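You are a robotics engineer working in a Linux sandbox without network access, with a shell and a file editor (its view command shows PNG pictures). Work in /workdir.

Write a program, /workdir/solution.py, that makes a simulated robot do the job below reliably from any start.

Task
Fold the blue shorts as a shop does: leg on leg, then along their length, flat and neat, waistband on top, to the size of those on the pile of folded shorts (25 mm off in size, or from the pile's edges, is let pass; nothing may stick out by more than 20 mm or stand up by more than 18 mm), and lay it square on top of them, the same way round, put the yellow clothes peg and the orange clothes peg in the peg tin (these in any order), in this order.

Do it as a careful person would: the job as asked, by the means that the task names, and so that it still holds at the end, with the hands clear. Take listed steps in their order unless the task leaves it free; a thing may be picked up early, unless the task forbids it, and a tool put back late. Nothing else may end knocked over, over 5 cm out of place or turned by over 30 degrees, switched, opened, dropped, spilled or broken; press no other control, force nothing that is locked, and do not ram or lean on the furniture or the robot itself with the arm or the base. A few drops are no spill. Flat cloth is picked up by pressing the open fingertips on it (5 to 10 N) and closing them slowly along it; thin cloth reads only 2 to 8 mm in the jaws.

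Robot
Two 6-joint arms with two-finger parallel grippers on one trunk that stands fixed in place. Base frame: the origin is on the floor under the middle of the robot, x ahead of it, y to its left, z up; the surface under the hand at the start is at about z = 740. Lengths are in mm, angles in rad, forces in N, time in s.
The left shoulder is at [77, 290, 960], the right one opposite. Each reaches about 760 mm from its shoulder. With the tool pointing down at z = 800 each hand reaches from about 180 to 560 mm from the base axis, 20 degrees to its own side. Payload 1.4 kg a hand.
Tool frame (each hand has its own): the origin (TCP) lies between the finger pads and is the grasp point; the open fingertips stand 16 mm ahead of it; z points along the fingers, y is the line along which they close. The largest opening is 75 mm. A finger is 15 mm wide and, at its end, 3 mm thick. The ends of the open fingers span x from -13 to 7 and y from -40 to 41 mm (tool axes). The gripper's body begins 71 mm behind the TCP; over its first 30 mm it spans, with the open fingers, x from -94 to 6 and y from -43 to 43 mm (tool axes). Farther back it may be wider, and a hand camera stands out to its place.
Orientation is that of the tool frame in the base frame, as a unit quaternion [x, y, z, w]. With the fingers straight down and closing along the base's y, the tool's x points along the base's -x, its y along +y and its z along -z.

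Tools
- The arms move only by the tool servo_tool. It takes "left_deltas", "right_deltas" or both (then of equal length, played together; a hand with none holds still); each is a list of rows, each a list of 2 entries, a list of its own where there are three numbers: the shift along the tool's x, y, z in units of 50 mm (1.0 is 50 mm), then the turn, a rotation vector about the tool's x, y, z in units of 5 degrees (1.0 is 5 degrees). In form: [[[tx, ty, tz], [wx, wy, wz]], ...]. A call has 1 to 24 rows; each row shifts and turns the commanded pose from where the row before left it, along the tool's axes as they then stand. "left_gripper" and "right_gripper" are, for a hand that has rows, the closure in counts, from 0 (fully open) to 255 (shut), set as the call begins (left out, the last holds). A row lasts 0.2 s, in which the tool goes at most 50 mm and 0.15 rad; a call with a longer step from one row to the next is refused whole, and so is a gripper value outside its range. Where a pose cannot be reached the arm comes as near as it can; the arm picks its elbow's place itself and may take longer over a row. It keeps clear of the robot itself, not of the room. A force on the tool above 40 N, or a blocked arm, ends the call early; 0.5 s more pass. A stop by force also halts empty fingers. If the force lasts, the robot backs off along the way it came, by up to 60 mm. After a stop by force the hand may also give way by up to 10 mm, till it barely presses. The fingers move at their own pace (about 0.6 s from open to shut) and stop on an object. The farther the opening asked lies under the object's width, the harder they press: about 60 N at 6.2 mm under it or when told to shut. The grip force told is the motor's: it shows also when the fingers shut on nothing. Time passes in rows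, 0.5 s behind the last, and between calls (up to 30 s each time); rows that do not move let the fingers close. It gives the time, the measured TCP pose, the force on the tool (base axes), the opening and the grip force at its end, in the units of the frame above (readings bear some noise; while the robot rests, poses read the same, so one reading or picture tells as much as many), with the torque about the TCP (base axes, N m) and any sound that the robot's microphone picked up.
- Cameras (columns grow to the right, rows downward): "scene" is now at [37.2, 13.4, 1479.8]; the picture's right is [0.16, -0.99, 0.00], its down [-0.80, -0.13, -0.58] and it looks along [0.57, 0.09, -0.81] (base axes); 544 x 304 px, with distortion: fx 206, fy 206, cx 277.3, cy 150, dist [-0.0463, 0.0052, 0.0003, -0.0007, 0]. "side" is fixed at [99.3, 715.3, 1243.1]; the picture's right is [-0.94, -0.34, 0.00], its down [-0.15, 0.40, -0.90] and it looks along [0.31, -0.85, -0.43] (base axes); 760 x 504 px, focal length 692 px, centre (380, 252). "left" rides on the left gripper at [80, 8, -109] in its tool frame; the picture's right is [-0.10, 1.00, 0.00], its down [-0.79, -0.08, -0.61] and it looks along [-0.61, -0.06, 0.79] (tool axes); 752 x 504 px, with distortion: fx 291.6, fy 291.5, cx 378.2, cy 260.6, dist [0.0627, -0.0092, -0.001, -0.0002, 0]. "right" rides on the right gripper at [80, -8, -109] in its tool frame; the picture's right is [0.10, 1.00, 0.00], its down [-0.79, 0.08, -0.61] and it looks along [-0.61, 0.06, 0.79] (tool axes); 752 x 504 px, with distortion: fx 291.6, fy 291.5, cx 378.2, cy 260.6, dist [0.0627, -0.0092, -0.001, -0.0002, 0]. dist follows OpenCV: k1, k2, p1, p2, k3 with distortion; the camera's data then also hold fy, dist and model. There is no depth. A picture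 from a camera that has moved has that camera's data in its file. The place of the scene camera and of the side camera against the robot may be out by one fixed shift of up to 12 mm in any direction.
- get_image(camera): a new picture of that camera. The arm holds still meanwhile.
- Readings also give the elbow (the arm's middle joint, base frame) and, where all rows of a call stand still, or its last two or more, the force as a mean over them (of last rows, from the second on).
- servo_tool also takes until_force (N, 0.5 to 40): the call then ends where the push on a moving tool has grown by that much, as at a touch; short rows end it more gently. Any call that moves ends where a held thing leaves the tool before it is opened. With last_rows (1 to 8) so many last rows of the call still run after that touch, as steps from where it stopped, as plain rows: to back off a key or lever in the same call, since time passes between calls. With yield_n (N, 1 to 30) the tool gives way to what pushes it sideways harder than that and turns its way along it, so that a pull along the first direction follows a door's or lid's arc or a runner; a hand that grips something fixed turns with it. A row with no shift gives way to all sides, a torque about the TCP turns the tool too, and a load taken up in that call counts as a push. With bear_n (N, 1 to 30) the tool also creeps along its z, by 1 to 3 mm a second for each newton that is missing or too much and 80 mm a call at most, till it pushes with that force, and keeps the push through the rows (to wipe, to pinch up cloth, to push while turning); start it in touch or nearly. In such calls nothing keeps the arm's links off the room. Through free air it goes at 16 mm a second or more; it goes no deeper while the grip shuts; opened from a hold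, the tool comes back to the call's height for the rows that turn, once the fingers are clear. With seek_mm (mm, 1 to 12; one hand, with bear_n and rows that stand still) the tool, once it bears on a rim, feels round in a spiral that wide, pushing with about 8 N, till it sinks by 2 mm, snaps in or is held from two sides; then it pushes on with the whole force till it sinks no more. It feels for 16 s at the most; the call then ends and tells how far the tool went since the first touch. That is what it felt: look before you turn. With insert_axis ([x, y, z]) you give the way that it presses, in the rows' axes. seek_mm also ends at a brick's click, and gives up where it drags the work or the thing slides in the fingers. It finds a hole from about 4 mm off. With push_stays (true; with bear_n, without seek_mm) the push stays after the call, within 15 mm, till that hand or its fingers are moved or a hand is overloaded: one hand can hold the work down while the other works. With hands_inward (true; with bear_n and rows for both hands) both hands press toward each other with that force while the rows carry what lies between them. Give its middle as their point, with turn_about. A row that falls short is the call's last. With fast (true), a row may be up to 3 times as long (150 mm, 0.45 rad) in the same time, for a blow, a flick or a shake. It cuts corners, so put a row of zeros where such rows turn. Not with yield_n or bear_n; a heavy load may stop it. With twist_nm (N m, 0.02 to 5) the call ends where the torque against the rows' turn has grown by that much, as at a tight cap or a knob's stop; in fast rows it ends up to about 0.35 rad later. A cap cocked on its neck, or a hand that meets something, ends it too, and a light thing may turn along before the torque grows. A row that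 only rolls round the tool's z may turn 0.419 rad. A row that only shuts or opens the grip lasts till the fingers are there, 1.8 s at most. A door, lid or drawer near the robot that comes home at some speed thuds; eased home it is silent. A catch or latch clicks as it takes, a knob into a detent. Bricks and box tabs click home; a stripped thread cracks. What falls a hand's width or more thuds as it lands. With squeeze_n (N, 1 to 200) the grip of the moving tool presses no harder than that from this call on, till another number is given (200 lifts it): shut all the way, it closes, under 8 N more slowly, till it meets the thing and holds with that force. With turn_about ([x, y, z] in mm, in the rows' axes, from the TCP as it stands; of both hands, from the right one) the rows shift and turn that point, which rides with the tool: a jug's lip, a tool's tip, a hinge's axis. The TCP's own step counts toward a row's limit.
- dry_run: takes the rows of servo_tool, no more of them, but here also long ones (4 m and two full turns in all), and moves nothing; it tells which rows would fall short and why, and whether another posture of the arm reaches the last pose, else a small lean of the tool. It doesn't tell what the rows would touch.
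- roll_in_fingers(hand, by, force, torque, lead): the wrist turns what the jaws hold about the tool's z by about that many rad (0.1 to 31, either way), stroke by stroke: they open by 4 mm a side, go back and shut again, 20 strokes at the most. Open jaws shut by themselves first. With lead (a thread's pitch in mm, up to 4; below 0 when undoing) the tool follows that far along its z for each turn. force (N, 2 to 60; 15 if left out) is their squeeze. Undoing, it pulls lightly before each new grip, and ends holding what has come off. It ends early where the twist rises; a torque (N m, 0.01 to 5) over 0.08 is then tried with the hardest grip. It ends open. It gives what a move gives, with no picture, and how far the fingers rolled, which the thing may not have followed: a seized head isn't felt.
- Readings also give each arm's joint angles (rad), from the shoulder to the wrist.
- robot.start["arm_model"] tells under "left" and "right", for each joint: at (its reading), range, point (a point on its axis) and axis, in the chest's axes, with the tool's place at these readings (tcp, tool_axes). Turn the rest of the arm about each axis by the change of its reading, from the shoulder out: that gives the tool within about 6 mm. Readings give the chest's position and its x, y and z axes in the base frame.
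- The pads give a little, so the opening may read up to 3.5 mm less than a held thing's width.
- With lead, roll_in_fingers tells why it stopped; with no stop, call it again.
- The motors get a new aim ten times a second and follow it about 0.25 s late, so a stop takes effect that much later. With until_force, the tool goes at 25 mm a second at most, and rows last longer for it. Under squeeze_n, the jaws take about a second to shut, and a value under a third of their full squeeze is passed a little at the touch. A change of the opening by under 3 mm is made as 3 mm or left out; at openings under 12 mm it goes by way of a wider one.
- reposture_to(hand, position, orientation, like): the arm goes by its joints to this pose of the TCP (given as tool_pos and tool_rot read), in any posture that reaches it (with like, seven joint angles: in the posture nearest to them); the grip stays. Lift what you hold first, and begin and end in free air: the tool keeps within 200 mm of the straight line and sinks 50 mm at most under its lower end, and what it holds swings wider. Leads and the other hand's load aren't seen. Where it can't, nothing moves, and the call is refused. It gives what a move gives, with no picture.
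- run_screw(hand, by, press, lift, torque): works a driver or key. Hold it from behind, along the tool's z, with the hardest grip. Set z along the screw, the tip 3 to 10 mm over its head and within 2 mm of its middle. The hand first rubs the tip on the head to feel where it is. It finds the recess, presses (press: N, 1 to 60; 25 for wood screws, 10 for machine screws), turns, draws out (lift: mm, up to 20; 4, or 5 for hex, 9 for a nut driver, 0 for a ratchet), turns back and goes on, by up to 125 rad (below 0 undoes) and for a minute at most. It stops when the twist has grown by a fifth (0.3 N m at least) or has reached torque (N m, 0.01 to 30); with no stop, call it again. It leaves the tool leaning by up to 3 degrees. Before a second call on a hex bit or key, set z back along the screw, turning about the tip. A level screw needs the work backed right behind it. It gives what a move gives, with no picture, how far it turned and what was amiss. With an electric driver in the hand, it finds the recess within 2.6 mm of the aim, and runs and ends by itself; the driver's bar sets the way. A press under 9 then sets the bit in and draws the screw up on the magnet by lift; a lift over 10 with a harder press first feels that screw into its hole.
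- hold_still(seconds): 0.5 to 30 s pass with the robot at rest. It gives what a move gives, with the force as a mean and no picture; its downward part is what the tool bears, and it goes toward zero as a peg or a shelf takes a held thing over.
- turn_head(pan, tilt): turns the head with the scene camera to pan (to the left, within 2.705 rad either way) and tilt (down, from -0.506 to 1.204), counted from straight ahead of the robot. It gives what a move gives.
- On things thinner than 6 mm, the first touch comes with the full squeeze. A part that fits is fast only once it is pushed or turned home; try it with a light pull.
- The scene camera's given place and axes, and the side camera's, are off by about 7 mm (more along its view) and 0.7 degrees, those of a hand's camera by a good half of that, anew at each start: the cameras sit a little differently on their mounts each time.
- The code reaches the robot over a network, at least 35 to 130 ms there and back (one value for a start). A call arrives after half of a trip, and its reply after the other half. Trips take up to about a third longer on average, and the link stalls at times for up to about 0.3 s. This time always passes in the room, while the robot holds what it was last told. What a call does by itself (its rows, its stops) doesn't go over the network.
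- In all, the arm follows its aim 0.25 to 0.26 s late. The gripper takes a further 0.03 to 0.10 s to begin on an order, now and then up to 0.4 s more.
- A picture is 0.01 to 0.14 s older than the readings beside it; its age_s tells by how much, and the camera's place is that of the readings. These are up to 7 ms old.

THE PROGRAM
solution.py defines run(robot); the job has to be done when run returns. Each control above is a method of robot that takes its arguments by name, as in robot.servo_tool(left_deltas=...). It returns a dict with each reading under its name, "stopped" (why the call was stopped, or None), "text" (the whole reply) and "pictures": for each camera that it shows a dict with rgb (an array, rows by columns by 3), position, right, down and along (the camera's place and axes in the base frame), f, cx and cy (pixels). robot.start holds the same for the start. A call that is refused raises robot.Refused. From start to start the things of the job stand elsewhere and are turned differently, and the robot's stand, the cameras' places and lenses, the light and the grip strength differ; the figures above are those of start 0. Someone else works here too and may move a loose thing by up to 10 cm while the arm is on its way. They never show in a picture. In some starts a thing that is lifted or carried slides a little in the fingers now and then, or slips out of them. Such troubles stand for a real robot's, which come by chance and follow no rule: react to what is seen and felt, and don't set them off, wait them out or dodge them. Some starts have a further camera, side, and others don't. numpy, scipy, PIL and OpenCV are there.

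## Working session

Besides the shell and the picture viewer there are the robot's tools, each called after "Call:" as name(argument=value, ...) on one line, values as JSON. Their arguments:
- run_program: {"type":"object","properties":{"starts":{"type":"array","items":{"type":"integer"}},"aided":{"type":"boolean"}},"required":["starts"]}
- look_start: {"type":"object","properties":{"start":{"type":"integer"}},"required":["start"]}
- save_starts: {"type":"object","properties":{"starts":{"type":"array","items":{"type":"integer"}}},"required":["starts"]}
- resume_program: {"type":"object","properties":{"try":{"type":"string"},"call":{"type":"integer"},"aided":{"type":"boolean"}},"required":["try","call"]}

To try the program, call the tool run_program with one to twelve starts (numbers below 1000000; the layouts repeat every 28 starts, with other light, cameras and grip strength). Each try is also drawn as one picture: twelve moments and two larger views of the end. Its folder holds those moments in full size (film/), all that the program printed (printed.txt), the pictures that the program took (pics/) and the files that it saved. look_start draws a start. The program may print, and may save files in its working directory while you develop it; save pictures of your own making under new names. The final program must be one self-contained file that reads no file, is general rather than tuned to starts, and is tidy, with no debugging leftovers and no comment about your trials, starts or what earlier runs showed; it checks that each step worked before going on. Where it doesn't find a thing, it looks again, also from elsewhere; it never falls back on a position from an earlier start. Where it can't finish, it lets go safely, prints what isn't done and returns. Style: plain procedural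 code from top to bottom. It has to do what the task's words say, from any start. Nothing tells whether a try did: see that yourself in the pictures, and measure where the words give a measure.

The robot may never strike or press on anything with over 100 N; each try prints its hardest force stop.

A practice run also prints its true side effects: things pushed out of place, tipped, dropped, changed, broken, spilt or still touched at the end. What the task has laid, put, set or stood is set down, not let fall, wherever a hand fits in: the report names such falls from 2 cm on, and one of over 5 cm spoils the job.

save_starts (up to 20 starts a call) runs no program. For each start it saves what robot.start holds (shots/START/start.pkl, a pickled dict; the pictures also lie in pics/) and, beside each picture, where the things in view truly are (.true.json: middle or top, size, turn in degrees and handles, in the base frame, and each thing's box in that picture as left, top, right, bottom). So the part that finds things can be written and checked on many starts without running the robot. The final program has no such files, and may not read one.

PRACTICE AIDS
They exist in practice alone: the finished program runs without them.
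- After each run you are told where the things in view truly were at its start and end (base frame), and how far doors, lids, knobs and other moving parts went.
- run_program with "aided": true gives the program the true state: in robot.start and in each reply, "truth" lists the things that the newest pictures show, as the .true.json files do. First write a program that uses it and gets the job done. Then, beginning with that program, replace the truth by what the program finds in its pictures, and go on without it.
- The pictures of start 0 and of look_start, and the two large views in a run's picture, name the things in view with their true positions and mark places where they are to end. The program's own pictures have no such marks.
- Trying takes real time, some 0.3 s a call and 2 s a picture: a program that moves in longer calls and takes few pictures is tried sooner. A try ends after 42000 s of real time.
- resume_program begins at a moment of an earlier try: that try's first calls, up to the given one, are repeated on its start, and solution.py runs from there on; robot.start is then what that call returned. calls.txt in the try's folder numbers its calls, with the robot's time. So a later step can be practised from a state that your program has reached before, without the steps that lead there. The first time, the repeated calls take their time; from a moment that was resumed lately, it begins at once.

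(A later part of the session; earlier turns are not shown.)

```bash
cd /workdir; sed -n 640,920p dev/sol.py; cat dev/devtail.py; cat dev/r2.py; cat dev/e17.py
```

```text
        raise Failed('cannot pinch the shorts across')


def lift_halved_shorts(pile):
    """Lift them by their cross fold, so that waist and hem hang down side by side."""
    frame, _, edge = search(find_halved_shorts, 'the shorts lying leg on leg')
    outline = cv2.approxPolyDP(edge.astype(np.float32), 2, True)[:, 0]
    local = within(frame, edge)
    fold = np.median(local[(abs(local[:, 0] - 225) < 25) & (local[:, 1] > -100), 1])
    frame = np.array([*point(frame, 0, fold, 0)[:2], frame[2]])
    state['grips'] = {LEFT: -24, RIGHT: -250}
    state['sag'] = {hand: np.zeros(3) for hand in HANDS}

    # Locate the empty hands over the pile, in the posture in which they will lay the shorts down.
    if not locate_from(over_pile(pile, 20, 890, 50, 0), 'red', PILE_EDGE_Z, PILE, pile, 75):
        print('The hand cameras did not both match the pile.')
    errors_at_pile = dict(state['hand error'])

    tilt = next((t for t in (15, 20, 25, 30)
                 if reachable(RIGHT, as_read(RIGHT, holding(frame, FOLD_U, 835, 0, t)[RIGHT]))), 35)
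    if not locate_from(holding(frame, FOLD_U, 835, 0, tilt), 'blue', HALVED_Z, outline, np.zeros(3), 75):
        print('The hand cameras did not both match the shorts.')
    spots, weak = holding(frame, FOLD_U, HALVED_Z - 2, 0, tilt), HANDS
    for attempts_left in (2, 1, 0):
        pinch_across(spots, weak)
        # Pinching draws the hands together. Aiming them a little too far apart keeps the fold taut.
        middle = within(frame, (fingertips(LEFT) + fingertips(RIGHT)) / 2)[1]
        state['grips'] = {LEFT: middle + 116, RIGHT: middle - 116}
        carry([holding(frame, FOLD_U, 800, 0, tilt), holding(frame, FOLD_U, 880, 12, tilt - 2)], 40)
        weak = [hand for hand in HANDS if opening(hand) < 4.3]
        if not weak or not attempts_left:
            break
        carry([holding(frame, FOLD_U, 760, 0, tilt)], 30)
        set_fingers(weak, 75)
    carry([holding(frame, FOLD_U, 950, 25, tilt - 5), holding(frame - [0, 110, 0], FOLD_U, 1090, 45, tilt - 15)], 40)
    state['hand error'].update(errors_at_pile)


def lay_out(pile):
    """Swing the hanging ends out over the pile's far edge, then draw the fold back to its near edge."""
    reach = within(pile, over_pile(pile, 220, 962, 85)[LEFT][0])[0]
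    far, swing = (reach, LOW_SWING) if reach > 215 else (min(reach, 150), LONG_SWING)

    def swung(u, height, stretch=506):
        return over_pile(pile, far + u, PILE_Z + height, np.interp(height, [70, 200, 300], [70, 85, 90]), -8, stretch)

    ready = swung(*swing[0])
    carry([ready] * 4, 40)
    allow_for_sag(ready, [0, 1, 1])
    carry([ready] * 5, 40)
    for stretch in range(506, 470, -6):
        path = [swung(u, height, stretch) for u, height in swing[1:]]
        if 'every row is in reach' in state['robot'].dry_run(**deltas(row_poses(sagged(path), 149)))['text']:
            break
    carry(path, 149)
    near = over_pile(pile, 28, PILE_Z + 30, 50)
    carry([over_pile(pile, min(far - 50, 85), PILE_Z + 60, 55), near], 20)
    allow_for_sag(near, [1, 1, 1])


def blue_over_pile(pile):
    """Where the scene camera sees blue at the packet's height, and that grid's u and v."""
    rgb, uv = top_view(look('scene'), PILE_Z + 16, (-80, 420, -420, 120), 2.0, pile)
    return cv2.morphologyEx(coloured(rgb, 'blue'), cv2.MORPH_OPEN, np.ones((3, 3))) > 0, uv[:, 0, 0], uv[0, :, 1]


def measure_waistband(blue, u, v):
    """The u of its edge (median and least) and the v of its left end."""
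    band = (u > 220) & (u < 245)
    left = np.median(np.where(blue, v, -420).max(1)[band])
    edge = np.where(blue, u[:, None], -80).max(0)[abs(v - np.clip(left, -60, 60) + 95) < 70]
    return np.median(edge), edge.min(), left


def fold_onto_pile():
    pile = search(find_pile, 'the pile of folded shorts')[0]
    lift_halved_shorts(pile)
    seen = find_pile(look('scene'))
    if seen is not None and np.linalg.norm(seen[0][:2] - pile[:2]) > 15:
        pile = seen[0]
    for attempts_left in (2, 1, 0):
        if min(map(opening, HANDS)) < 1:
            raise Failed('the shorts slipped out of the fingers')
        lay_out(pile)
        waist, shortest, left = measure_waistband(*blue_over_pile(pile))
        print(f'Laid out: waistband at {waist:.0f} (least {shortest:.0f}), left edge at {left:.0f}.')
        if (waist > 255 and shortest > 240 and abs(left) < 35) or not attempts_left:
            break
        state['sag'] = {hand: sag * [0, 1, 0] for hand, sag in state['sag'].items()}
        carry([over_pile(pile, 40, 900, 70), over_pile(pile, 40, 1080, 85)], 35)

    # Drawing one hand back farther than the other turns the waistband's left end onto the pile's edge.
    twist = np.clip(0.4 * (left + 2), -12, 12)
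    down = {hand: over_pile(pile, u, PILE_Z + 11, 48, 5)[hand] for hand, u in ((LEFT, 14 + twist), (RIGHT, 14 - twist))}
    carry([down], 12)
    for _ in range(2):
        allow_for_sag(down, [1, 1, 0.3])
        carry([down], 12)
    set_fingers(HANDS, 22)
    shift(HANDS, turn('z', pile[2]) @ [-45, 0, 55], 15)
    shift(HANDS, np.array([-30, 0, 90]), 45)
    stand_aside()
    waist, shortest, left = measure_waistband(*blue_over_pile(pile))
    print(f'On the pile: waistband at {waist:.0f} (least {shortest:.0f}), left edge at {left:.0f}.')
    return abs(waist - PILE[2][0]) < 25 and waist - shortest < 25 and abs(left) < 25


# ---------------------------------------------------------------- the pegs

def peg_pose(peg, z):
    """Fingers across the peg, leaning back near the platform and forward near the pile."""
    heading = (peg[2] + 90) % 180 - 90
    if peg[0] < 235:
        heading = np.clip(heading, -35, 35)
    options = [(np.array([*point((*peg[:2], h), -15, 0, 0)[:2], z]), downward(h, tilt))
               for tilt in (12 if peg[0] > 320 else -6, 25) for h in (heading, heading - np.copysign(180, heading))]
    return next((pose for pose in options if reachable(RIGHT, (pose[0] * [1, 1, 0] + [0, 0, 800], pose[1]))), options[0])


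def holds_peg():
    return 10 < opening(RIGHT) < 30 and state['reading']['right_gripper_force'] > 5


def peg_view(peg, z):
    """As for the grip, but far enough ahead for the hand camera to see past the platform."""
    tip, rot = peg_pose(peg, z)
    return np.maximum(tip, [255, -np.inf, 0]), rot


def peg_ahead(picture, colour):
    """From the fingertips to the middle of the peg between them, judged by the end that the camera sees."""
    tip, rot = read(RIGHT)
    heading = np.degrees(np.arctan2(-rot[1, 0], -rot[0, 0]))
    rgb, uv = top_view(picture, tip[2] + 15, (-80, 20, -20, 20), 1.0, (*tip[:2], heading))
    along = uv[coloured(rgb, colour) > 0][:, 0]
    ahead = np.clip(np.percentile(along, 1) + PEG_LENGTH / 2, -35, 30) if len(along) > 100 else 4
    return ahead, turn('z', heading)[:, 0]


def pick_up_peg(colour, peg):
    """Gives the height of the fingertips at the grip, or None if the peg is not in the hand."""
    go({RIGHT: peg_view(peg, 880)}, 100, grip=45)
    for _ in range(4):
        go({RIGHT: peg_view(peg, 820)}, 100)
        seen = find_peg(look(RIGHT), colour, around(peg, 170), 1.0)
        if seen is None:
            return None
        peg, moved = seen, np.linalg.norm(seen[:2] - peg[:2])
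        if moved < 35:
            break
    go({RIGHT: peg_view(peg, 780)})
    seen = find_peg(look(RIGHT), colour, around(peg, 100), 1.0)
    if seen is None or np.linalg.norm(seen[:2] - peg[:2]) > 20:
        return None
    goal = peg_pose(seen, 772)[0]
    for attempts_left in (2, 1, 0):
        settle(RIGHT, goal, 3)
        shift([RIGHT], np.array([0, 0, -36]), 8)
        ahead, direction = peg_ahead(look(RIGHT), colour)
        if ahead > -10 or not attempts_left:
            break
        goal += ahead * direction
        shift([RIGHT], np.array([0, 0, 36]))
    set_fingers([RIGHT], 0, squeeze_n=25)
    z = fingertips(RIGHT)[2]
    return z if holds_peg() and shift([RIGHT], np.array([0, 0, 42])) and holds_peg() else None


def lies_in_tin(picture, colour, tin):
    rgb, xy = top_view(picture, TABLE_Z + 14, around(tin, 50), 1.0)
    return coloured(rgb, colour)[np.linalg.norm(xy - tin, axis=-1) < 42].sum() > 250


def set_peg_down(z):
    """Lower the fingertips slowly to z and let go. They shut again on the way up, to catch on nothing."""
    shift([RIGHT], np.array([0, 0, z - fingertips(RIGHT)[2]]), 6)
    set_fingers([RIGHT], 33)
    shift([RIGHT], np.array([0, 0, 35]), 8)
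    shift([RIGHT], np.array([0, 0, 55]), 15, grip=12)


def set_peg_in_tin(colour, tin, z, side):
    """Carry the peg low, lift it over the rim and let go just above the tin's floor."""
    rot = downward(0, 8 if tin[0] > 320 else -6)
    here = fingertips(RIGHT)
    way = np.array([*(tin - here[:2]), 0])
    rise = here + way * max(0, 1 - 125 / np.linalg.norm(way))
    held = state['aim'][RIGHT][1]
    if not follow({RIGHT: [(rise, held), (np.array([*rise[:2], z + 80]), held), (np.array([*tin, z + 80]), rot)]}, 45):
        return False
    for _ in range(4):
        picture = look(RIGHT)
        seen = find_tin(picture, around(tin, 170), 1.0)
        if seen is None or not holds_peg():
            return False
        if np.linalg.norm(seen - tin) < 25:
            break
        tin = seen
        go({RIGHT: (np.array([*tin, z + 80]), rot)})
    come_down_to(RIGHT, np.array([seen[0] - peg_ahead(picture, colour)[0] - 8, seen[1] + side, z + 66]))
    set_peg_down(z + 13)
    return not holds_peg() and lies_in_tin(look(RIGHT), colour, seen)


def put_peg_away(colour, side):
    for _ in range(5):
        tin = search(find_tin, 'the peg tin')
        if lies_in_tin(look('scene'), colour, tin):
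            return True
        peg = search(lambda picture: find_peg(picture, colour), f'the {colour} peg')
        z = pick_up_peg(colour, peg)
        above = state['aim'][RIGHT]
        done = z is not None and set_peg_in_tin(colour, tin, z, side)
        if holds_peg():
            go({RIGHT: (above[0] + [0, 0, 40], above[1])})
            set_peg_down((z or TABLE_Z) + 5)
        shift([RIGHT], np.array([0, 0, max(890 - fingertips(RIGHT)[2], 0)]), 45)
        stand_aside([RIGHT])
        if done or lies_in_tin(look('scene'), colour, tin):
            return True
    return False


# ---------------------------------------------------------------- the job

def let_go():
    """Lower whatever is still held, open the fingers and take the hands away."""
    busy = [hand for hand in HANDS if 1 < opening(hand) < 25]
    if busy:
        shift(busy, np.array([0, 0, min(0, 755 - min(fingertips(hand)[2] for hand in busy))]), until_force=18)
    set_fingers(HANDS, 35)
    shift(HANDS, np.array([0, 0, 90]))
    stand_aside()


def fold_shorts():
    fold_leg_on_leg()
    return fold_onto_pile()


def run(robot):
    state.update({'robot': robot, 'reading': robot.start, 'head': None,
                  'camera error': {camera: np.zeros(3) for camera in ('scene', *HANDS)},
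                  'hand error': {hand: (np.zeros(3), np.eye(3)) for hand in HANDS}})
    state['aim'] = {hand: read(hand) for hand in HANDS}
    stand_aside()
    steps = (('the blue shorts folded square on the pile', fold_shorts),
             ('the yellow peg in the tin', lambda: put_peg_away('yellow', -10)),
             ('the orange peg in the tin', lambda: put_peg_away('orange', 14)))
    for name, step in steps:
        try:
            print('Done:' if step() else 'Not done:', name)
        except (Failed, robot.Refused) as reason:
            print(f'Not done: {name} ({reason})')
            let_go()


# ---- development logging
import traceback,re
np.set_printoptions(precision=1,suppress=True,linewidth=200)
def print(*a):
    with open('log.txt','a') as f: f.write(' '.join(str(x) for x in a)+'\n')
def _st(tag,hands=HANDS):
    r=state['reading']
    print(tag,'t=%.0f'%r['time_s'],*[f"| {h[0]} {fingertips(h).round().astype(int)} d={(read(h)[0]-state['aim'][h][0]).round().astype(int)} Fz={r[h+'_wrist_force'][2]:.0f} w={opening(h)}" for h in hands])
def _truth(name='blue shorts'):
    return next((t for t in state.get('truth') or [] if t['name']==name and 'centre' in t),None)
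def look(camera):
    r=state['robot'].get_image(camera=camera); state['truth']=r.get('truth')
    for t in r.get('truth') or []:
        if t['name']=='folded red shorts' and 'centre' in t: state['tpile']=np.array([*point((*t['centre'][:2],t['yaw']+90),-139,158,0)[:2],t['yaw']+90])
    return corrected(r['pictures'][camera],camera)
def _rep(tag,frame=None,full=False):
    t=_truth()
    if t is None: return
    c=np.array(t['own_corners']+[t['neck']]); f=state.get('tpile') if frame is None else frame
    if f is not None: print('   ',tag,'top',t['top_z'],np.c_[within(f,c),c[:,2]].round().astype(int).tolist())
    if f is not None and full:
        c=np.array(t['corners']+[t['centre']]); print('        box',np.c_[within(f,c),c[:,2]].round().astype(int).tolist(),t.get('lies_open'),{k:v for k,v in t.items() if k not in ('name','centre','corners','top_z','own_corners','neck','box','lies_open')})
def _wrap(name,after):
    f=globals()[name]
    def g(*a,**k):
        r=f(*a,**k); after(r,*a); return r
    globals()[name]=g
_wrap('locate_hand',lambda r,h,*a:print('  locate',h,a[0],r,state['hand error'][h][0].round(),Rotation.from_matrix(state['hand error'][h][1]).as_rotvec(degrees=True)))
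_wrap('align_hand_camera',lambda r,h:print('  mount',state['camera error'][h]))
_wrap('survey_flat_shorts',lambda r:(print('flat',r),_rep('true',np.zeros(3))))
_wrap('press',lambda r,p,*a:(_st('press',list(p)),[look(h) for h in p if PRESSPICS]))
_wrap('pinch',lambda r,h:_st('pinch',h))
_wrap('find_halved_shorts',lambda r,p:(print('halved',r and r[0],'scene err',state['camera error']['scene']),_rep('true',np.zeros(3))))
_wrap('find_pile',lambda r,p:print('pile',r and r[0],'true',state.get('tpile')))
_wrap('lift_halved_shorts',lambda r,p:(_st('hang'),print('  grips',np.array(list(state['grips'].values())))))
_wrap('allow_for_sag',lambda r,p,a:_st('sag'))
_wrap('blue_over_pile',lambda r,p:_rep('REP',full=True))
_wrap('peg_ahead',lambda r,*a:print('  peg ahead %.0f'%r[0],'w',opening(RIGHT)))
_wrap('pick_up_peg',lambda r,c,p:_st(f'pick {c} {p} {r}',[RIGHT]))
_wrap('set_peg_in_tin',lambda r,c,t,*a:print('  set',r,t,*[np.array((_truth(n) or {}).get('centre',[0])) for n in (c+' clothes peg','peg tin')]))
_follow=follow
def follow(*a,**k):
    t0=state['reading']['time_s']; r=_follow(*a,**k); x=state['reading']['text']
    if 'out of reach' in x: print('   !!',[l[:200] for l in x.split('\n') if 'out of reach' in l],[np.round(apart(state['aim'][h],read(h)),2).tolist() for h in HANDS])
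    elif max(apart(state['aim'][h],read(h))[0] for h in a[0])>55: print('   ??',[np.round(apart(state['aim'][h],read(h)),2).tolist() for h in HANDS],[l[:160] for l in x.split('\n') if not re.match(r'(time_s|left_|right_|chest|head|left joints|right joints)',l)][:3])
    return r
_wrap('set_fingers',lambda r,h,w:_st('release',h) if w==22 else None)
class _Dry:
    def __init__(s,r): s.r=r
    def __getattr__(s,n): return getattr(s.r,n)
    def dry_run(s,**k):
        r=s.r.dry_run(**k); print('   dry',r['text'][:200]); return r
    def reposture_to(s,**k):
        print('   REPOSTURE',k['hand'],np.round(apart(state['aim'][k['hand']],read(k['hand'])),2)); return s.r.reposture_to(**k)
_run=run
def run(robot):
    try: _run(_Dry(robot)); _st('end',[])
    except Exception: print(traceback.format_exc())
PRESSPICS=False


# ---- resume harness: from just before the pile is looked for
ERR={543:([-6.9,-6.1,-6.9],MOUNT543),530:([7.9,-7.4,-0.7],MOUNT530),525:(SC525,MOUNT525)}
def shot(*cams):
    for c in cams: look(c)
_press=press
def press(p,*a):
    _press(p,*a)
    if RIGHT in p: shot('right')
_pinch=pinch
def pinch(h):
    _pinch(h)
    if RIGHT in h: shot('right')
def run(robot):
    state.update({'robot': robot, 'reading': robot.hold_still(seconds=0.5), 'head': HEAD_VIEWS[0],
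                  'camera error': {camera: np.zeros(3) for camera in ('scene', *HANDS)},
                  'hand error': {hand: (np.zeros(3), np.eye(3)) for hand in HANDS}})
    state['aim']={LEFT: (np.array([300, 480, 950.0]), downward(45)),RIGHT: (np.array([220, -520, 1000.0]), downward(20, 10))}
    state['camera error']['scene']=np.array(ERR[WHICH][0],float); state['camera error'][LEFT]=np.array(ERR[WHICH][1],float)
    try:
        pile = search(find_pile, 'the pile of folded shorts')[0]
        lift_halved_shorts(pile); shot('scene'); _rep('hang')
    except Exception: print(traceback.format_exc())


# ---- experiment
PEGX=[325,370,286,245,272,318,296,345,211,256,377,382,371,308,344,283,346,293,399,347,321,351,304,313,353,426,354,326]
def layout():
    t=next((t for t in state['robot'].start.get('truth') or [] if t['name']=='yellow clothes peg' and 'centre' in t),None)
    return 0 if t is None else int(np.argmin(abs(np.array(PEGX)-t['centre'][0])))
def snap(tag,cams=('left',)):
    for c in cams:
        r=state['robot'].get_image(camera=c); state['truth']=r.get('truth')
    t=_truth(); f=state['frame']; p=fingertips(LEFT)
    if t is None: return
    c=np.array(t['own_corners']); print('  #',tag,np.r_[within(f,p),p[2]].round().astype(int).tolist(),'w',opening(LEFT),np.c_[within(state['F'],c),c[:,2]].round().astype(int).tolist())
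def _F(r,*a):
    t=_truth(); state['F']=np.array([*np.array(t['own_corners'])[:2,:2].mean(0),0]); state['frame']=r
_wrap('survey_flat_shorts',_F)
_ph=pinch_hem
def pinch_hem(frame,rot):
    global pinch
    p=pinch; roll=ROLLS[layout()%len(ROLLS)]; print('ROLL',roll)
    def q(h): p(h); snap('shut')
    pinch=q
    try: return _ph(frame,rot@turn('x',roll))
    finally: pinch=p
_sm=smooth_hem
def smooth_hem(*a):
    snap('ear'); _sm(*a); snap('flat')
ROLLS=(0,)
```

```bash
cd /workdir; ls runs | tail -30; cat runs/028_start543/log.txt | head -60; sed -n 38,50p runs/028_start543/calls.txt
```

```text
025_start464
025_start468
025_start471
025_start474
025_start486
026_start486
027_start508
027_start509
027_start511
027_start513
027_start514
027_start515
027_start516
027_start519
027_start520
027_start523
027_start525
027_start530
028_start532
028_start533
028_start535
028_start538
028_start540
028_start541
028_start543
028_start549
028_start553
028_start554
028_start556
028_start558
flat [321.7 158.3   0.2]
    true top 757.0 [[315, -157, 746], [315, 477, 746], [795, 358, 747], [794, -35, 750], [795, 160, 743]]
  mount [2.7 1.7 0. ]
  locate left blue True [ 10.  24. -15.] [-0.4  2.1 -3.1]
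  locate left blue True [  4. -11.  -6.] [-2.9  0.2  0.8]
press t=17 | l [350 442 744] d=[13  3 19] Fz=14 w=53.6
pinch t=19 | l [365 446 746] d=[29  7 21] Fz=11 w=6.7
press t=33 | l [ 428 -134  747] d=[ 5  3 17] Fz=6 w=17.8
press t=41 | l [ 393 -134  748] d=[ 6 -1 18] Fz=3 w=18.1
pile [ 527.6 -178.5   -3. ] true [ 528.5 -172.9   -3. ]
halved [295.7  94.4   6.1] scene err [-6.9 -6.1 -6.9]
    true top 769.0 [[334, -202, 742], [349, -219, 765], [788, -44, 748], [794, -26, 747], [769, 142, 765]]
  locate left red True [ -2.  29. -13.] [0.6 0.7 0.9]
  locate right red True [ 1.  5. -6.] [ 2.  -1.1 -1.4]
  locate left blue True [ -8.   0. -10.] [ 1.3  2.2 -4.2]
  locate right blue True [ 0.  7. -5.] [ 0.1  0.4 -2.8]
press t=62 | l [509  80 746] d=[10 -2 22] Fz=7 w=74.7 | r [ 530 -140  743] d=[ 7  3 19] Fz=5 w=75.1
pinch t=69 | l [514  72 747] d=[ 14 -10  29] Fz=7 w=6.7 | r [ 529 -136  741] d=[ 5  7 29] Fz=9 w=3.7
pinch t=78 | r [ 536 -133  741] d=[12 10 35] Fz=13 w=6.3
press t=85 | r [ 535 -140  748] d=[11  3 24] Fz=6 w=74.4
pinch t=90 | r [ 527 -137  745] d=[ 3  6 28] Fz=8 w=4.4
pinch t=99 | r [ 529 -134  746] d=[ 6  9 35] Fz=12 w=3.7
press t=103 | r [ 527 -141  741] d=[ 3  2 21] Fz=8 w=74.7
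pinch t=108 | r [ 517 -140  742] d=[-6  3 22] Fz=8 w=6.7
hang t=112 | l [ 502    3 1082] d=[-7 -3 -5] Fz=-4 w=6.3 | r [ 523 -249 1070] d=[ -5   6 -18] Fz=-0 w=5.5
  grips [ -20.7 -252.7]
pile [ 526.7 -177.9   -2.8] true [ 528.5 -172.9   -3. ]
sag t=115 | l [ 576 -198 1101] d=[  2   4 -32] Fz=-5 w=4.8 | r [ 563 -428 1129] d=[ 1  6 -4] Fz=3 w=5.5
   dry every row is in reach
sag t=120 | l [ 561 -198  822] d=[  7   8 -12] Fz=-1 w=4.4 | r [ 548 -439  808] d=[ 6 -1  1] Fz=-2 w=5.2
    REP top 835.0 [[133, -74, 773], [49, -315, 755], [276, -217, 777], [292, 93, 741], [291, -27, 770]]
        box [[276, -217, 777], [279, 110, 745], [52, -4, 805], [32, -320, 807], [152, -83, 784]] 0.35 {}
Laid out: waistband at 268 (least 262), left edge at 118.
Move cut short: stopped in row 9 (left hand): the arm was blocked; the commanded pose is now the measured one
Move cut short: stopped in row 6 (left hand): the arm was blocked; the commanded pose is now the measured one
sag t=126 | l [ 571 -209 1078] d=[0 0 0] Fz=0 w=4.4 | r [ 558 -437 1106] d=[0 0 0] Fz=1 w=5.2
   dry every row is in reach
sag t=132 | l [ 569 -197  866] d=[15  1 24] Fz=0 w=4.1 | r [ 555 -431  839] d=[12 -1 10] Fz=-2 w=5.2
    REP top 866.0 [[84, -92, 773], [26, -316, 770], [252, -231, 779], [288, 105, 743], [293, -52, 769]]
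        box [[252, -231, 779], [285, 111, 750], [59, -2, 848], [26, -316, 770], [145, -85, 795]] 0.33 {}
Laid out: waistband at 270 (least -80), left edge at 110.
Move cut short: stopped in row 9 (left hand): the arm was blocked; the commanded pose is now the measured one
Move cut short: stopped in row 6 (left hand): the arm was blocked; the commanded pose is now the measured one
sag t=137 | l [ 576 -204 1085] d=[0 0 0] Fz=-0 w=4.1 | r [ 563 -431 1105] d=[0 0 0] Fz=0 w=5.2
   dry every row is in reach
sag t=143 | l [ 571 -203  872] d=[16 -3 30] Fz=1 w=3.7 | r [ 555 -431  836] d=[13  1  6] Fz=-1 w=5.2
    REP top 866.0 [[36, -93, 779], [36, -307, 766], [257, -229, 779], [281, 118, 744], [291, -47, 761]]
        box [[257, -229, 779], [278, 122, 752], [105, 50, 752], [34, -315, 802], [138, -84, 793]] 0.34 {}
Laid out: waistband at 258 (least -80), left edge at 118.
   ?? [[61.17, 0.11], [16.87, 0.04]] ['stops so far: 4']
sag t=145 | l [ 562 -208  808] d=[26 -8 55] Fz=5 w=3.7 | r [ 513 -434  791] d=[10 -4 13] Fz=3 w=5.2
   ?? [[68.43, 0.18], [14.31, 0.03]] ['stops so far: 4']
sag t=146 | l [ 561 -209  803] d=[ 35 -14  57] Fz=2 w=3.7 | r [ 514 -430  786] d=[ 7 -5 11] Fz=3 w=5.2
   ?? [[71.96, 0.19], [12.81, 0.02]] ['stops so far: 4']
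   ?? [[65.06, 0.17], [13.46, 0.03]] ['stops so far: 4']
release t=148 | l [ 549 -206  798] d=[ 31 -16  55] Fz=0 w=21.5 | r [ 515 -428  784] d=[ 6 -7 10] Fz=0 w=22.2
    REP top 816.0 [[35, -95, 774], [29, -300, 741], [255, -230, 779], [272, 120, 745], [286, -44, 766]]
        box [[255, -230, 779], [299, 76, 744], [99, 50, 752], [-39, -295, 761], [128, -84, 780]] 0.39 {}
On the pile: waistband at 259 (least 254), left edge at 118.
Not done: the blue shorts folded square on the pile
38 43.4 s servo_tool
39 44.6 s servo_tool
40 45.6 s servo_tool
41 47.0 s servo_tool
42 48.4 s servo_tool
43 50.6 s servo_tool
44 50.6 s get_image
45 50.9 s get_image
46 53.8 s servo_tool
47 54.5 s servo_tool
48 54.6 s get_image
49 55.0 s get_image
50 56.7 s servo_tool
```

```bash
cd /workdir; cat dev/ws.py; python dev/ws.py 027 028 2>&1 | tail -40; cat dev/half.py
```

```text
import sys,re,glob,ast
for d in sorted(sum([glob.glob(f'/workdir/runs/{a}_start*') for a in sys.argv[1:]],[])):
    try: t=open(d+'/log.txt').read()
    except: continue
    i=t.find('\nhalved'); t2=t[i:]
    if i<0 or 'hang' not in t2: continue
    s=int(d.split('start')[1]); o=f'{d[-12:-9]} {s} L{s%28:<2d}'
    for l in t2.split('\n'):
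        if l.startswith(('pinch','hang','sag')):
            o+=' '+l[0]+'/'.join(a+b for a,b in re.findall(r'\| (.) .*?w=(\S+)',l)).replace('l','').replace('/r','/')
        if l.startswith('Laid'): break
    r=re.findall(r'REP top (\S+) (\[.*\])',t2)
    if r: o+=' | n=%d top %s '%(len(r)-1,r[-1][0][:3])+' '.join(f'{a},{b}' for a,b,c in ast.literal_eval(r[-1][1]))
    print(o)
027 508 L4  p9.2/6.8 h8.4/6.5 s8.1/6.2 s7.6/6.2 | n=1 top 799 186,-318 147,-296 270,-195 283,-179 265,-4
027 509 L5  p7.4/7.6 h7.0/7.0 s6.7/6.8 s6.3/6.7 | n=1 top 800 194,-310 192,-306 261,-215 276,-201 276,-28
027 511 L7  p7.2/7.6 h6.8/7.2 s6.8/7.0 s6.8/6.8 | n=3 top 800 182,-299 144,-279 272,-201 282,-192 292,-16
027 513 L9  p7.8/6.1 h7.0/5.8 s6.7/5.8 s6.7/5.5 | n=1 top 805 192,-309 169,-304 256,-165 271,-170 233,17
027 514 L10 p6.5/6.6 h6.0/6.3 s5.6/6.1 s5.3/5.8 | n=1 top 801 186,-311 156,-305 287,-204 291,-195 290,-16
027 515 L11 p4.5/6.7 p6.2 h5.9/6.4 s5.7/6.4 s5.6/6.2 | n=2 top 798 180,-340 128,-309 273,-185 284,-172 248,0
027 516 L12 p7.3/6.6 h7.0/6.1 s6.6/6.0 s6.3/4.2 | n=1 top 805 189,-322 180,-326 276,-195 294,-170 266,-8
027 519 L15 p8.4/6.8 h7.6/6.5 s7.2/6.1 s6.8/4.9 | n=1 top 802 206,-309 182,-306 265,-177 280,-177 259,11
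027 520 L16 p8.8/6.5 h8.3/6.1 s7.4/6.1 s7.0/4.9 | n=1 top 805 204,-336 186,-322 278,-185 284,-199 270,-6
027 523 L19 p7.7/7.7 h7.3/7.3 s7.0/7.3 s6.6/7.0 | n=2 top 800 193,-309 188,-303 261,-202 279,-188 276,-17
027 525 L21 p8.2/4.3 pr3.1 pr4.8 pr6.5 h7.7/6.0 s7.2/4.8 s7.2/4.8 | n=2 top 805 220,-274 166,-297 257,-212 267,-208 284,-26
027 530 L26 p6.7/3.4 pr3.4 pr3.6 pr8.4 h6.2/7.4 s6.0/7.7 s5.0/4.8 | n=1 top 801 160,-329 118,-329 279,-199 300,-189 283,-7
028 532 L0  p8.1/6.9 h7.2/6.6 s6.9/6.3 s6.6/6.3 | n=1 top 803 219,-303 203,-305 262,-197 277,-181 257,-9
028 533 L1  p11.2/8.6 h10.4/4.7 s10.1/4.3 s9.7/4.3 | n=1 top 812 218,-311 181,-310 264,-187 275,-203 262,-10
028 535 L3  p9.3/6.5 h9.0/6.2 s8.7/5.3 s8.1/5.3 | n=1 top 803 213,-311 202,-312 262,-200 277,-194 268,-15
028 538 L6  p9.2/7.5 h8.2/7.0 s7.7/4.4 s7.5/4.4 | n=1 top 799 204,-302 172,-331 268,-210 283,-161 271,-18
028 540 L8  p9.1/6.5 h8.3/6.0 s7.8/5.2 s7.5/5.2 | n=1 top 804 215,-312 191,-322 275,-200 282,-191 276,-13
028 541 L9  p7.8/7.1 h7.3/6.9 s7.1/6.9 s6.6/6.7 | n=3 top 806 183,-317 171,-307 259,-170 265,-179 244,10
028 543 L11 p6.7/3.7 pr6.3 pr4.4 pr3.7 pr6.7 h6.3/5.5 s4.8/5.5 s4.4/5.2 | n=3 top 816 35,-95 29,-300 255,-230 272,120 286,-44
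028 549 L17 p6.6/5.9 h6.3/5.6 s5.9/5.6 s5.9/5.2 | n=1 top 799 194,-332 199,-325 261,-205 286,-189 268,-17
028 553 L21 p8.2/8.4 h7.9/5.4 s7.7/5.0 s7.4/4.9 | n=1 top 807 213,-312 184,-335 276,-219 291,-192 286,-27
028 554 L22 p7.5/7.8 h7.2/7.5 s6.9/7.5 s6.6/7.2 | n=1 top 798 203,-331 191,-327 267,-214 283,-187 274,-22
028 556 L24 p10.4/6.2 h10.1/5.0 s9.8/4.8 s9.8/4.5 | n=1 top 803 187,-305 161,-285 253,-185 268,-192 257,-1
028 558 L26 p8.7/8.1 h8.1/7.4 s7.8/7.2 s7.5/7.0 | n=1 top 801 188,-339 154,-331 275,-181 279,-196 260,-3
"""half.py out run cols res starts: top views of the shorts after the first fold"""
import sys,re,glob,numpy as np,cv2,cam,top,sol as S
def halved(run,s):
    t=open(f'/workdir/runs/{run}_start{s}/log.txt').read()
    fr=np.array(re.search(r'^flat \[(.*?)\]',t,re.M).group(1).split(),float)
    fs=sorted(glob.glob(f'/workdir/runs/{run}_start{s}/pics/*.png')); fs=[f for f in fs if '/000_' not in f]
    k=next(i for i,f in enumerate(fs) if 'left' in f); k=next(i for i in range(k,len(fs)) if 'scene' in fs[i])
    return fr,fs[k],[f for f in fs[:k] if 'left' in f]
if __name__=='__main__':
    out,run,cols,res=sys.argv[1:5]; ims=[]
    for s in sys.argv[5:]:
        fr,f,_=halved(run,s); p=cam.loadpic(f); p['axes']=np.array([p['right'],p['down'],p['along']]); p['rgb']=p['rgb'].astype(np.float32)
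        im=S.top_view(p,748,(-50,520,-370,50),float(res),fr)[0][::-1,::-1]; im=np.nan_to_num(im); g=np.median(im[...,1])
        im=((im/g-1)*1.8*120+120).clip(0,255).astype(np.uint8).copy(); cv2.putText(im,s,(4,16),0,0.6,(255,255,0),2); ims.append(im)
    top.tile(out,ims,int(cols))
```

```bash
cd /workdir/dev; python half.py h27 027 4 1.6 514 515 516 520 525 530 508 509; python half.py h28 028 4 1.6 543 553 558 538 532 533 549 554; python ov.py 027 028
```

```text
tilt  0 L0  028_start532 | lower hem drag   -5 | hem dv   -4 du    3 | waist dv   -7 neck   -6 | err   9  -1 pinch v 281 w 4.2 | wR 6.9
tilt  0 L1  028_start533 | lower hem drag   -9 | hem dv   10 du   10 | waist dv   20 neck    3 | err   7  30 pinch v 284 w 5.4 | wR 8.6
tilt  0 L4  027_start508 | lower hem drag  -14 | hem dv    2 du    1 | waist dv   -2 neck   -2 | err   1  -1 pinch v 280 w 3.8 | wR 6.8
tilt  0 L5  027_start509 | lower hem drag   -5 | hem dv    2 du   -5 | waist dv   -9 neck   -8 | err   1 -13 pinch v 280 w 3.6 | wR 7.6
tilt  0 L9  027_start513 | lower hem drag   -7 | hem dv   10 du    3 | waist dv   12 neck    1 | err -24  21 pinch v 283 w 3.8 | wR 6.1
tilt  0 L9  028_start541 | lower hem drag  -19 | hem dv   12 du    6 | waist dv   16 neck    5 | err -22  18 pinch v 282 w 3.5 | wR 7.1
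tilt  0 L15 027_start519 | lower hem drag  -13 | hem dv   10 du    8 | waist dv   12 neck    1 | err  14   6 pinch v 282 w 19.8 | wR 6.8
tilt  0 L19 027_start523 | lower hem drag   -6 | hem dv    3 du   -5 | waist dv   -8 neck   -7 | err -17   5 pinch v 283 w 5.2 | wR 7.7
tilt  0 L24 028_start556 | lower hem drag   -7 | hem dv   16 du    2 | waist dv   15 neck    2 | err   2   1 pinch v 284 w 3.6 | wR 6.2
tilt 10 L3  028_start535 | lower hem drag  -16 | hem dv    3 du    4 | waist dv   -1 neck   -7 | err  26  -2 pinch v 283 w 6.2 | wR 6.5
tilt 10 L7  027_start511 | lower hem drag  -12 | hem dv   -8 du    5 | waist dv   -6 neck  -14 | err  25 -10 pinch v 286 w 7.6 | wR 7.6
tilt 10 L8  028_start540 | lower hem drag  -14 | hem dv   -2 du   -2 | waist dv   -4 neck   -4 | err  13 -20 pinch v 284 w 10.4 | wR 6.5
tilt 10 L12 027_start516 | lower hem drag  -27 | hem dv   -7 du   -2 | waist dv  -18 neck  -13 | err  10   9 pinch v 284 w 7.0 | wR 6.6
tilt 10 L16 027_start520 | lower hem drag  -21 | hem dv    2 du   18 | waist dv   16 neck    1 | err  36   4 pinch v 284 w 5.8 | wR 6.5
tilt 10 L17 028_start549 | lower hem drag  -19 | hem dv   10 du  -18 | waist dv   -5 neck   -3 | err  23  -7 pinch v 282 w 3.5 | wR 5.9
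tilt 10 L22 028_start554 | lower hem drag  -20 | hem dv   -5 du    0 | waist dv   -6 neck   -4 | err  -5 -21 pinch v 284 w 5.7 | wR 7.8
tilt 15 L21 027_start525 | lower hem drag  -36 | hem dv   -3 du   24 | waist dv    7 neck   -3 | err   7   2 pinch v 288 w 6.5 | wR 4.3
tilt 15 L21 028_start553 | lower hem drag  -43 | hem dv   -7 du    4 | waist dv  -16 neck   -7 | err   0  -8 pinch v 287 w 11.6 | wR 8.4
tilt 20 L6  028_start538 | lower hem drag  -33 | hem dv  -20 du    5 | waist dv  -25 neck  -19 | err  -6 -21 pinch v 291 w 4.8 | wR 7.5
tilt 25 L10 027_start514 | lower hem drag  -41 | hem dv  -11 du   11 | waist dv  -11 neck  -11 | err  -2   5 pinch v 288 w 4.4 | wR 6.6
tilt 25 L11 027_start515 | lower hem drag  -30 | hem dv  -18 du   18 | waist dv   -5 neck   -8 | err  26  -6 pinch v 288 w 3.6 | wR 6.7
tilt 25 L26 027_start530 | lower hem drag  -37 | hem dv    0 du   12 | waist dv   10 neck   -1 | err  25 -11 pinch v 289 w 4.6 | wR 3.4
tilt 25 L26 028_start558 | lower hem drag  -27 | hem dv   -1 du   19 | waist dv   16 neck    4 | err  10 -13 pinch v 288 w 4.7 | wR 8.1
tilt 30 L11 028_start543 | lower hem drag  -45 | hem dv  -17 du   15 | waist dv  -18 neck  -18 | err  24 -11 pinch v 287 w 6.7 | wR 3.7
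```

View /workdir/view/h28.png

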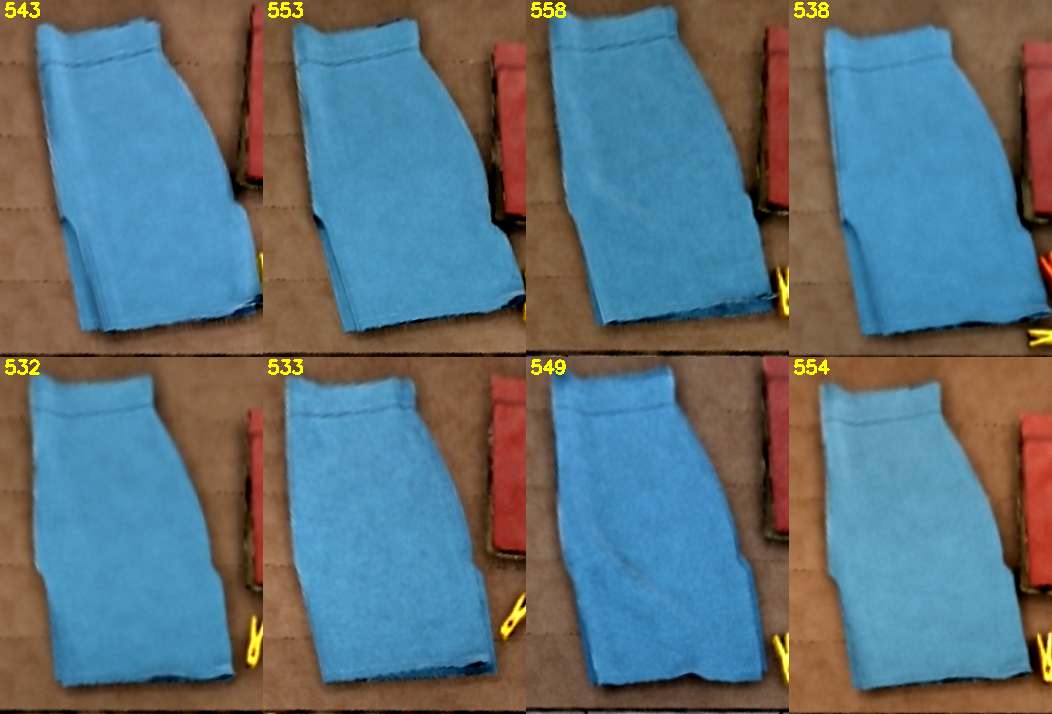

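View /workdir/view/h27.png

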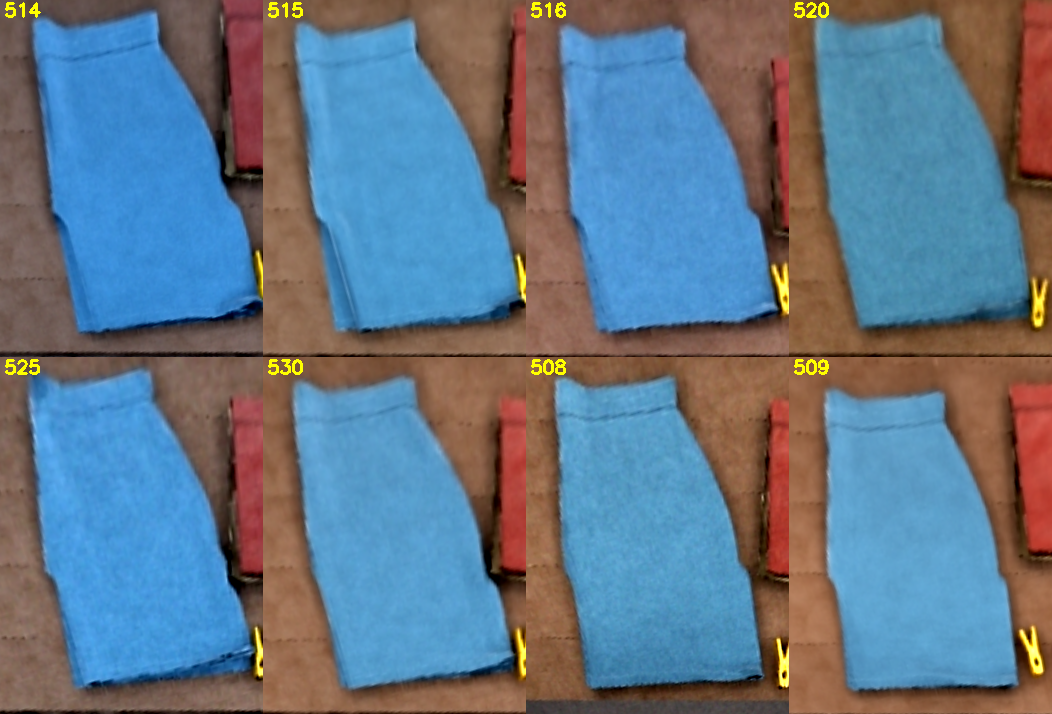

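```bash
cd /workdir/dev; sed -i 's/MOUNT543/[2.7,1.7,0]/; s/MOUNT530/[-1.3,-2,0]/; s/SC525/[-0.7,-4.7,-7.8]/; s/MOUNT525/[2.7,-4.8,0]/' r2.py; (cat sol.py devtail.py; echo WHICH=543; cat r2.py) > ../solution.py; cat ../runs/028_start543/calls.txt | sed -n 15,44p
```

```text
15 14.1 s servo_tool
16 14.2 s get_image
17 15.8 s servo_tool
18 16.7 s servo_tool
19 18.2 s servo_tool
20 19.0 s servo_tool
21 24.4 s servo_tool
22 25.1 s servo_tool
23 26.3 s servo_tool
24 27.1 s servo_tool
25 28.3 s servo_tool
26 29.2 s servo_tool
27 30.6 s servo_tool
28 32.2 s servo_tool
29 33.2 s servo_tool
30 34.0 s servo_tool
31 35.2 s servo_tool
32 36.0 s servo_tool
33 37.0 s servo_tool
34 38.4 s servo_tool
35 39.8 s servo_tool
36 40.8 s servo_tool
37 42.1 s servo_tool
38 43.4 s servo_tool
39 44.6 s servo_tool
40 45.6 s servo_tool
41 47.0 s servo_tool
42 48.4 s servo_tool
43 50.6 s servo_tool
44 50.6 s get_image
```

Call:
resume_program(try="028_start543", call=43, aided=true)

```text
start 543: the program ran to its end; ended at 92 s after 34 calls; force stops 0; side effects: line shorts is still touched; picture: runs/029_start543/film.png
truly, at the start (base frame, mm): blue shorts middle [553.0, 160.0, 743.0], its own corners (two of the hem, then the upper outer ends) [[315.0, -157.0, 746.0], [315.0, 477.0, 746.0], [795.0, 358.0, 747.0], [794.0, -35.0, 750.0]], the middle of its top edge [795.0, 160.0, 743.0], 100% lying open; yellow clothes peg middle [382.0, -192.0, 748.0], turned -15.0 degrees; peg tin top [405.0, -388.0, 744.0], turned -102.0 degrees; orange clothes peg middle [402.0, -269.0, 748.0], turned 25.0 degrees; peg tin middle [405.0, -388.0, 765.0], turned -102.0 degrees; red stopper middle [443.0, -545.0, 785.0], turned -90.0 degrees; green stopper middle [495.0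, -545.0, 785.0], turned -90.0 degrees; folded red shorts middle [659.0, -338.0, 764.0], turned -93.0 degrees; folded beige shorts middle [653.0, -332.0, 748.0], turned -95.0 degrees
truly, at the end (base frame, mm): blue shorts middle [533.0, -123.0, 983.0], its own corners (two of the hem, then the upper outer ends) [[537.0, -296.0, 901.0], [471.0, -295.0, 938.0], [573.0, -185.0, 853.0], [547.0, -145.0, 829.0]], the middle of its top edge [610.0, -2.0, 866.0], 11% lying open; yellow clothes peg middle [391.0, -229.0, 748.0], turned -2.0 degrees; peg tin top [405.0, -388.0, 744.0], turned -102.0 degrees; orange clothes peg middle [402.0, -269.0, 748.0], turned 25.0 degrees; folded red shorts middle [659.0, -338.0, 764.0], turned -93.0 degrees; folded beige shorts middle [653.0, -332.0, 748.0], turned -95.0 degrees; peg tin middle [405.0, -388.0, 765.0], turned -102.0 degrees; green stopper middle [495.0, -545.0, 785.0], turned -90.0 degrees; cruet post middle [615.0, -545.0, 806.0], turned -90.0 degrees; mustard lid middle [556.0, -545.0, 774.0], turned -90.0 degrees; red stopper middle [443.0, -545.0, 785.0], turned -90.0 degrees
```

```bash
cd /workdir; cat runs/029_start543/log.txt; ls runs/029_start543/pics; cat dev/mont.py
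```

```text
pile [ 527.7 -178.6   -3. ] true None
halved [295.8  94.4   6.1] scene err [-6.9 -6.1 -6.9]
    true top 769.0 [[334, -202, 742], [349, -219, 765], [788, -44, 748], [794, -26, 747], [769, 142, 765]]
  locate left red True [  1.  28. -14.] [1.7 0.7 0.3]
  locate right red True [ 2.  5. -6.] [ 1.8 -0.9 -1.5]
  locate left blue True [ -6.   0. -11.] [ 1.7  2.3 -3.9]
  locate right blue True [ 1.  5. -9.] [-0.1 -1.4 -2.7]
press t=63 | l [510  80 746] d=[11  0 22] Fz=6 w=74.7 | r [ 529 -139  740] d=[ 4  5 16] Fz=3 w=75.1
pinch t=70 | l [517  71 747] d=[ 18 -10  32] Fz=8 w=6.7 | r [ 527 -137  738] d=[ 2  7 28] Fz=9 w=4.4
pinch t=79 | r [ 532 -137  737] d=[ 7  7 33] Fz=11 w=4.8
press t=83 | r [ 529 -141  739] d=[ 7 -2 19] Fz=6 w=74.7
pinch t=88 | r [ 526 -137  740] d=[ 3  2 20] Fz=5 w=5.9
hang t=92 | l [ 504   -2 1091] d=[-7 -1  4] Fz=-5 w=6.3 | r [ 524 -249 1074] d=[ -5   9 -19] Fz=2 w=5.5
  grips [ -26.1 -258.1]
    hang top 1105.0 [[17, -121, 901], [-49, -128, 938], [47, -9, 853], [17, 29, 829], [74, 175, 868]]
054_scene.json
054_scene.png
055_scene.json
055_scene.png
058_left.json
058_left.png
059_right.json
059_right.png
063_left.json
063_left.png
064_right.json
064_right.png
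067_right.json
067_right.png
074_right.json
074_right.png
080_right.json
080_right.png
085_right.json
085_right.png
089_right.json
089_right.png
092_scene.json
092_scene.png
import sys,cv2,numpy as np,glob,os
# usage: mont.py out cols width files...
out,cols,w=sys.argv[1],int(sys.argv[2]),int(sys.argv[3]); ims=[]
for f in sys.argv[4:]:
    im=cv2.imread(f); h=int(w*0.667)
    s=min(w/im.shape[1],h/im.shape[0]); im=cv2.resize(im,None,fx=s,fy=s,interpolation=cv2.INTER_AREA if s<1 else cv2.INTER_CUBIC)
    c=np.zeros((h,w,3),np.uint8); c[:min(h,im.shape[0]),:min(w,im.shape[1])]=im[:h,:w]
    cv2.putText(c,os.path.basename(f)[:-4],(4,16),0,0.55,(0,0,255),2); ims.append(c)
while len(ims)%cols: ims.append(np.zeros_like(ims[0]))
cv2.imwrite(f'/workdir/view/{out}.png',np.vstack([np.hstack(ims[i:i+cols]) for i in range(0,len(ims),cols)]))
```

```bash
cd /workdir/runs/029_start543/pics; python /workdir/dev/mont.py a 2 700 064_right.png 067_right.png 074_right.png 080_right.png 089_right.png 092_scene.png
```

```text
(no output)
```

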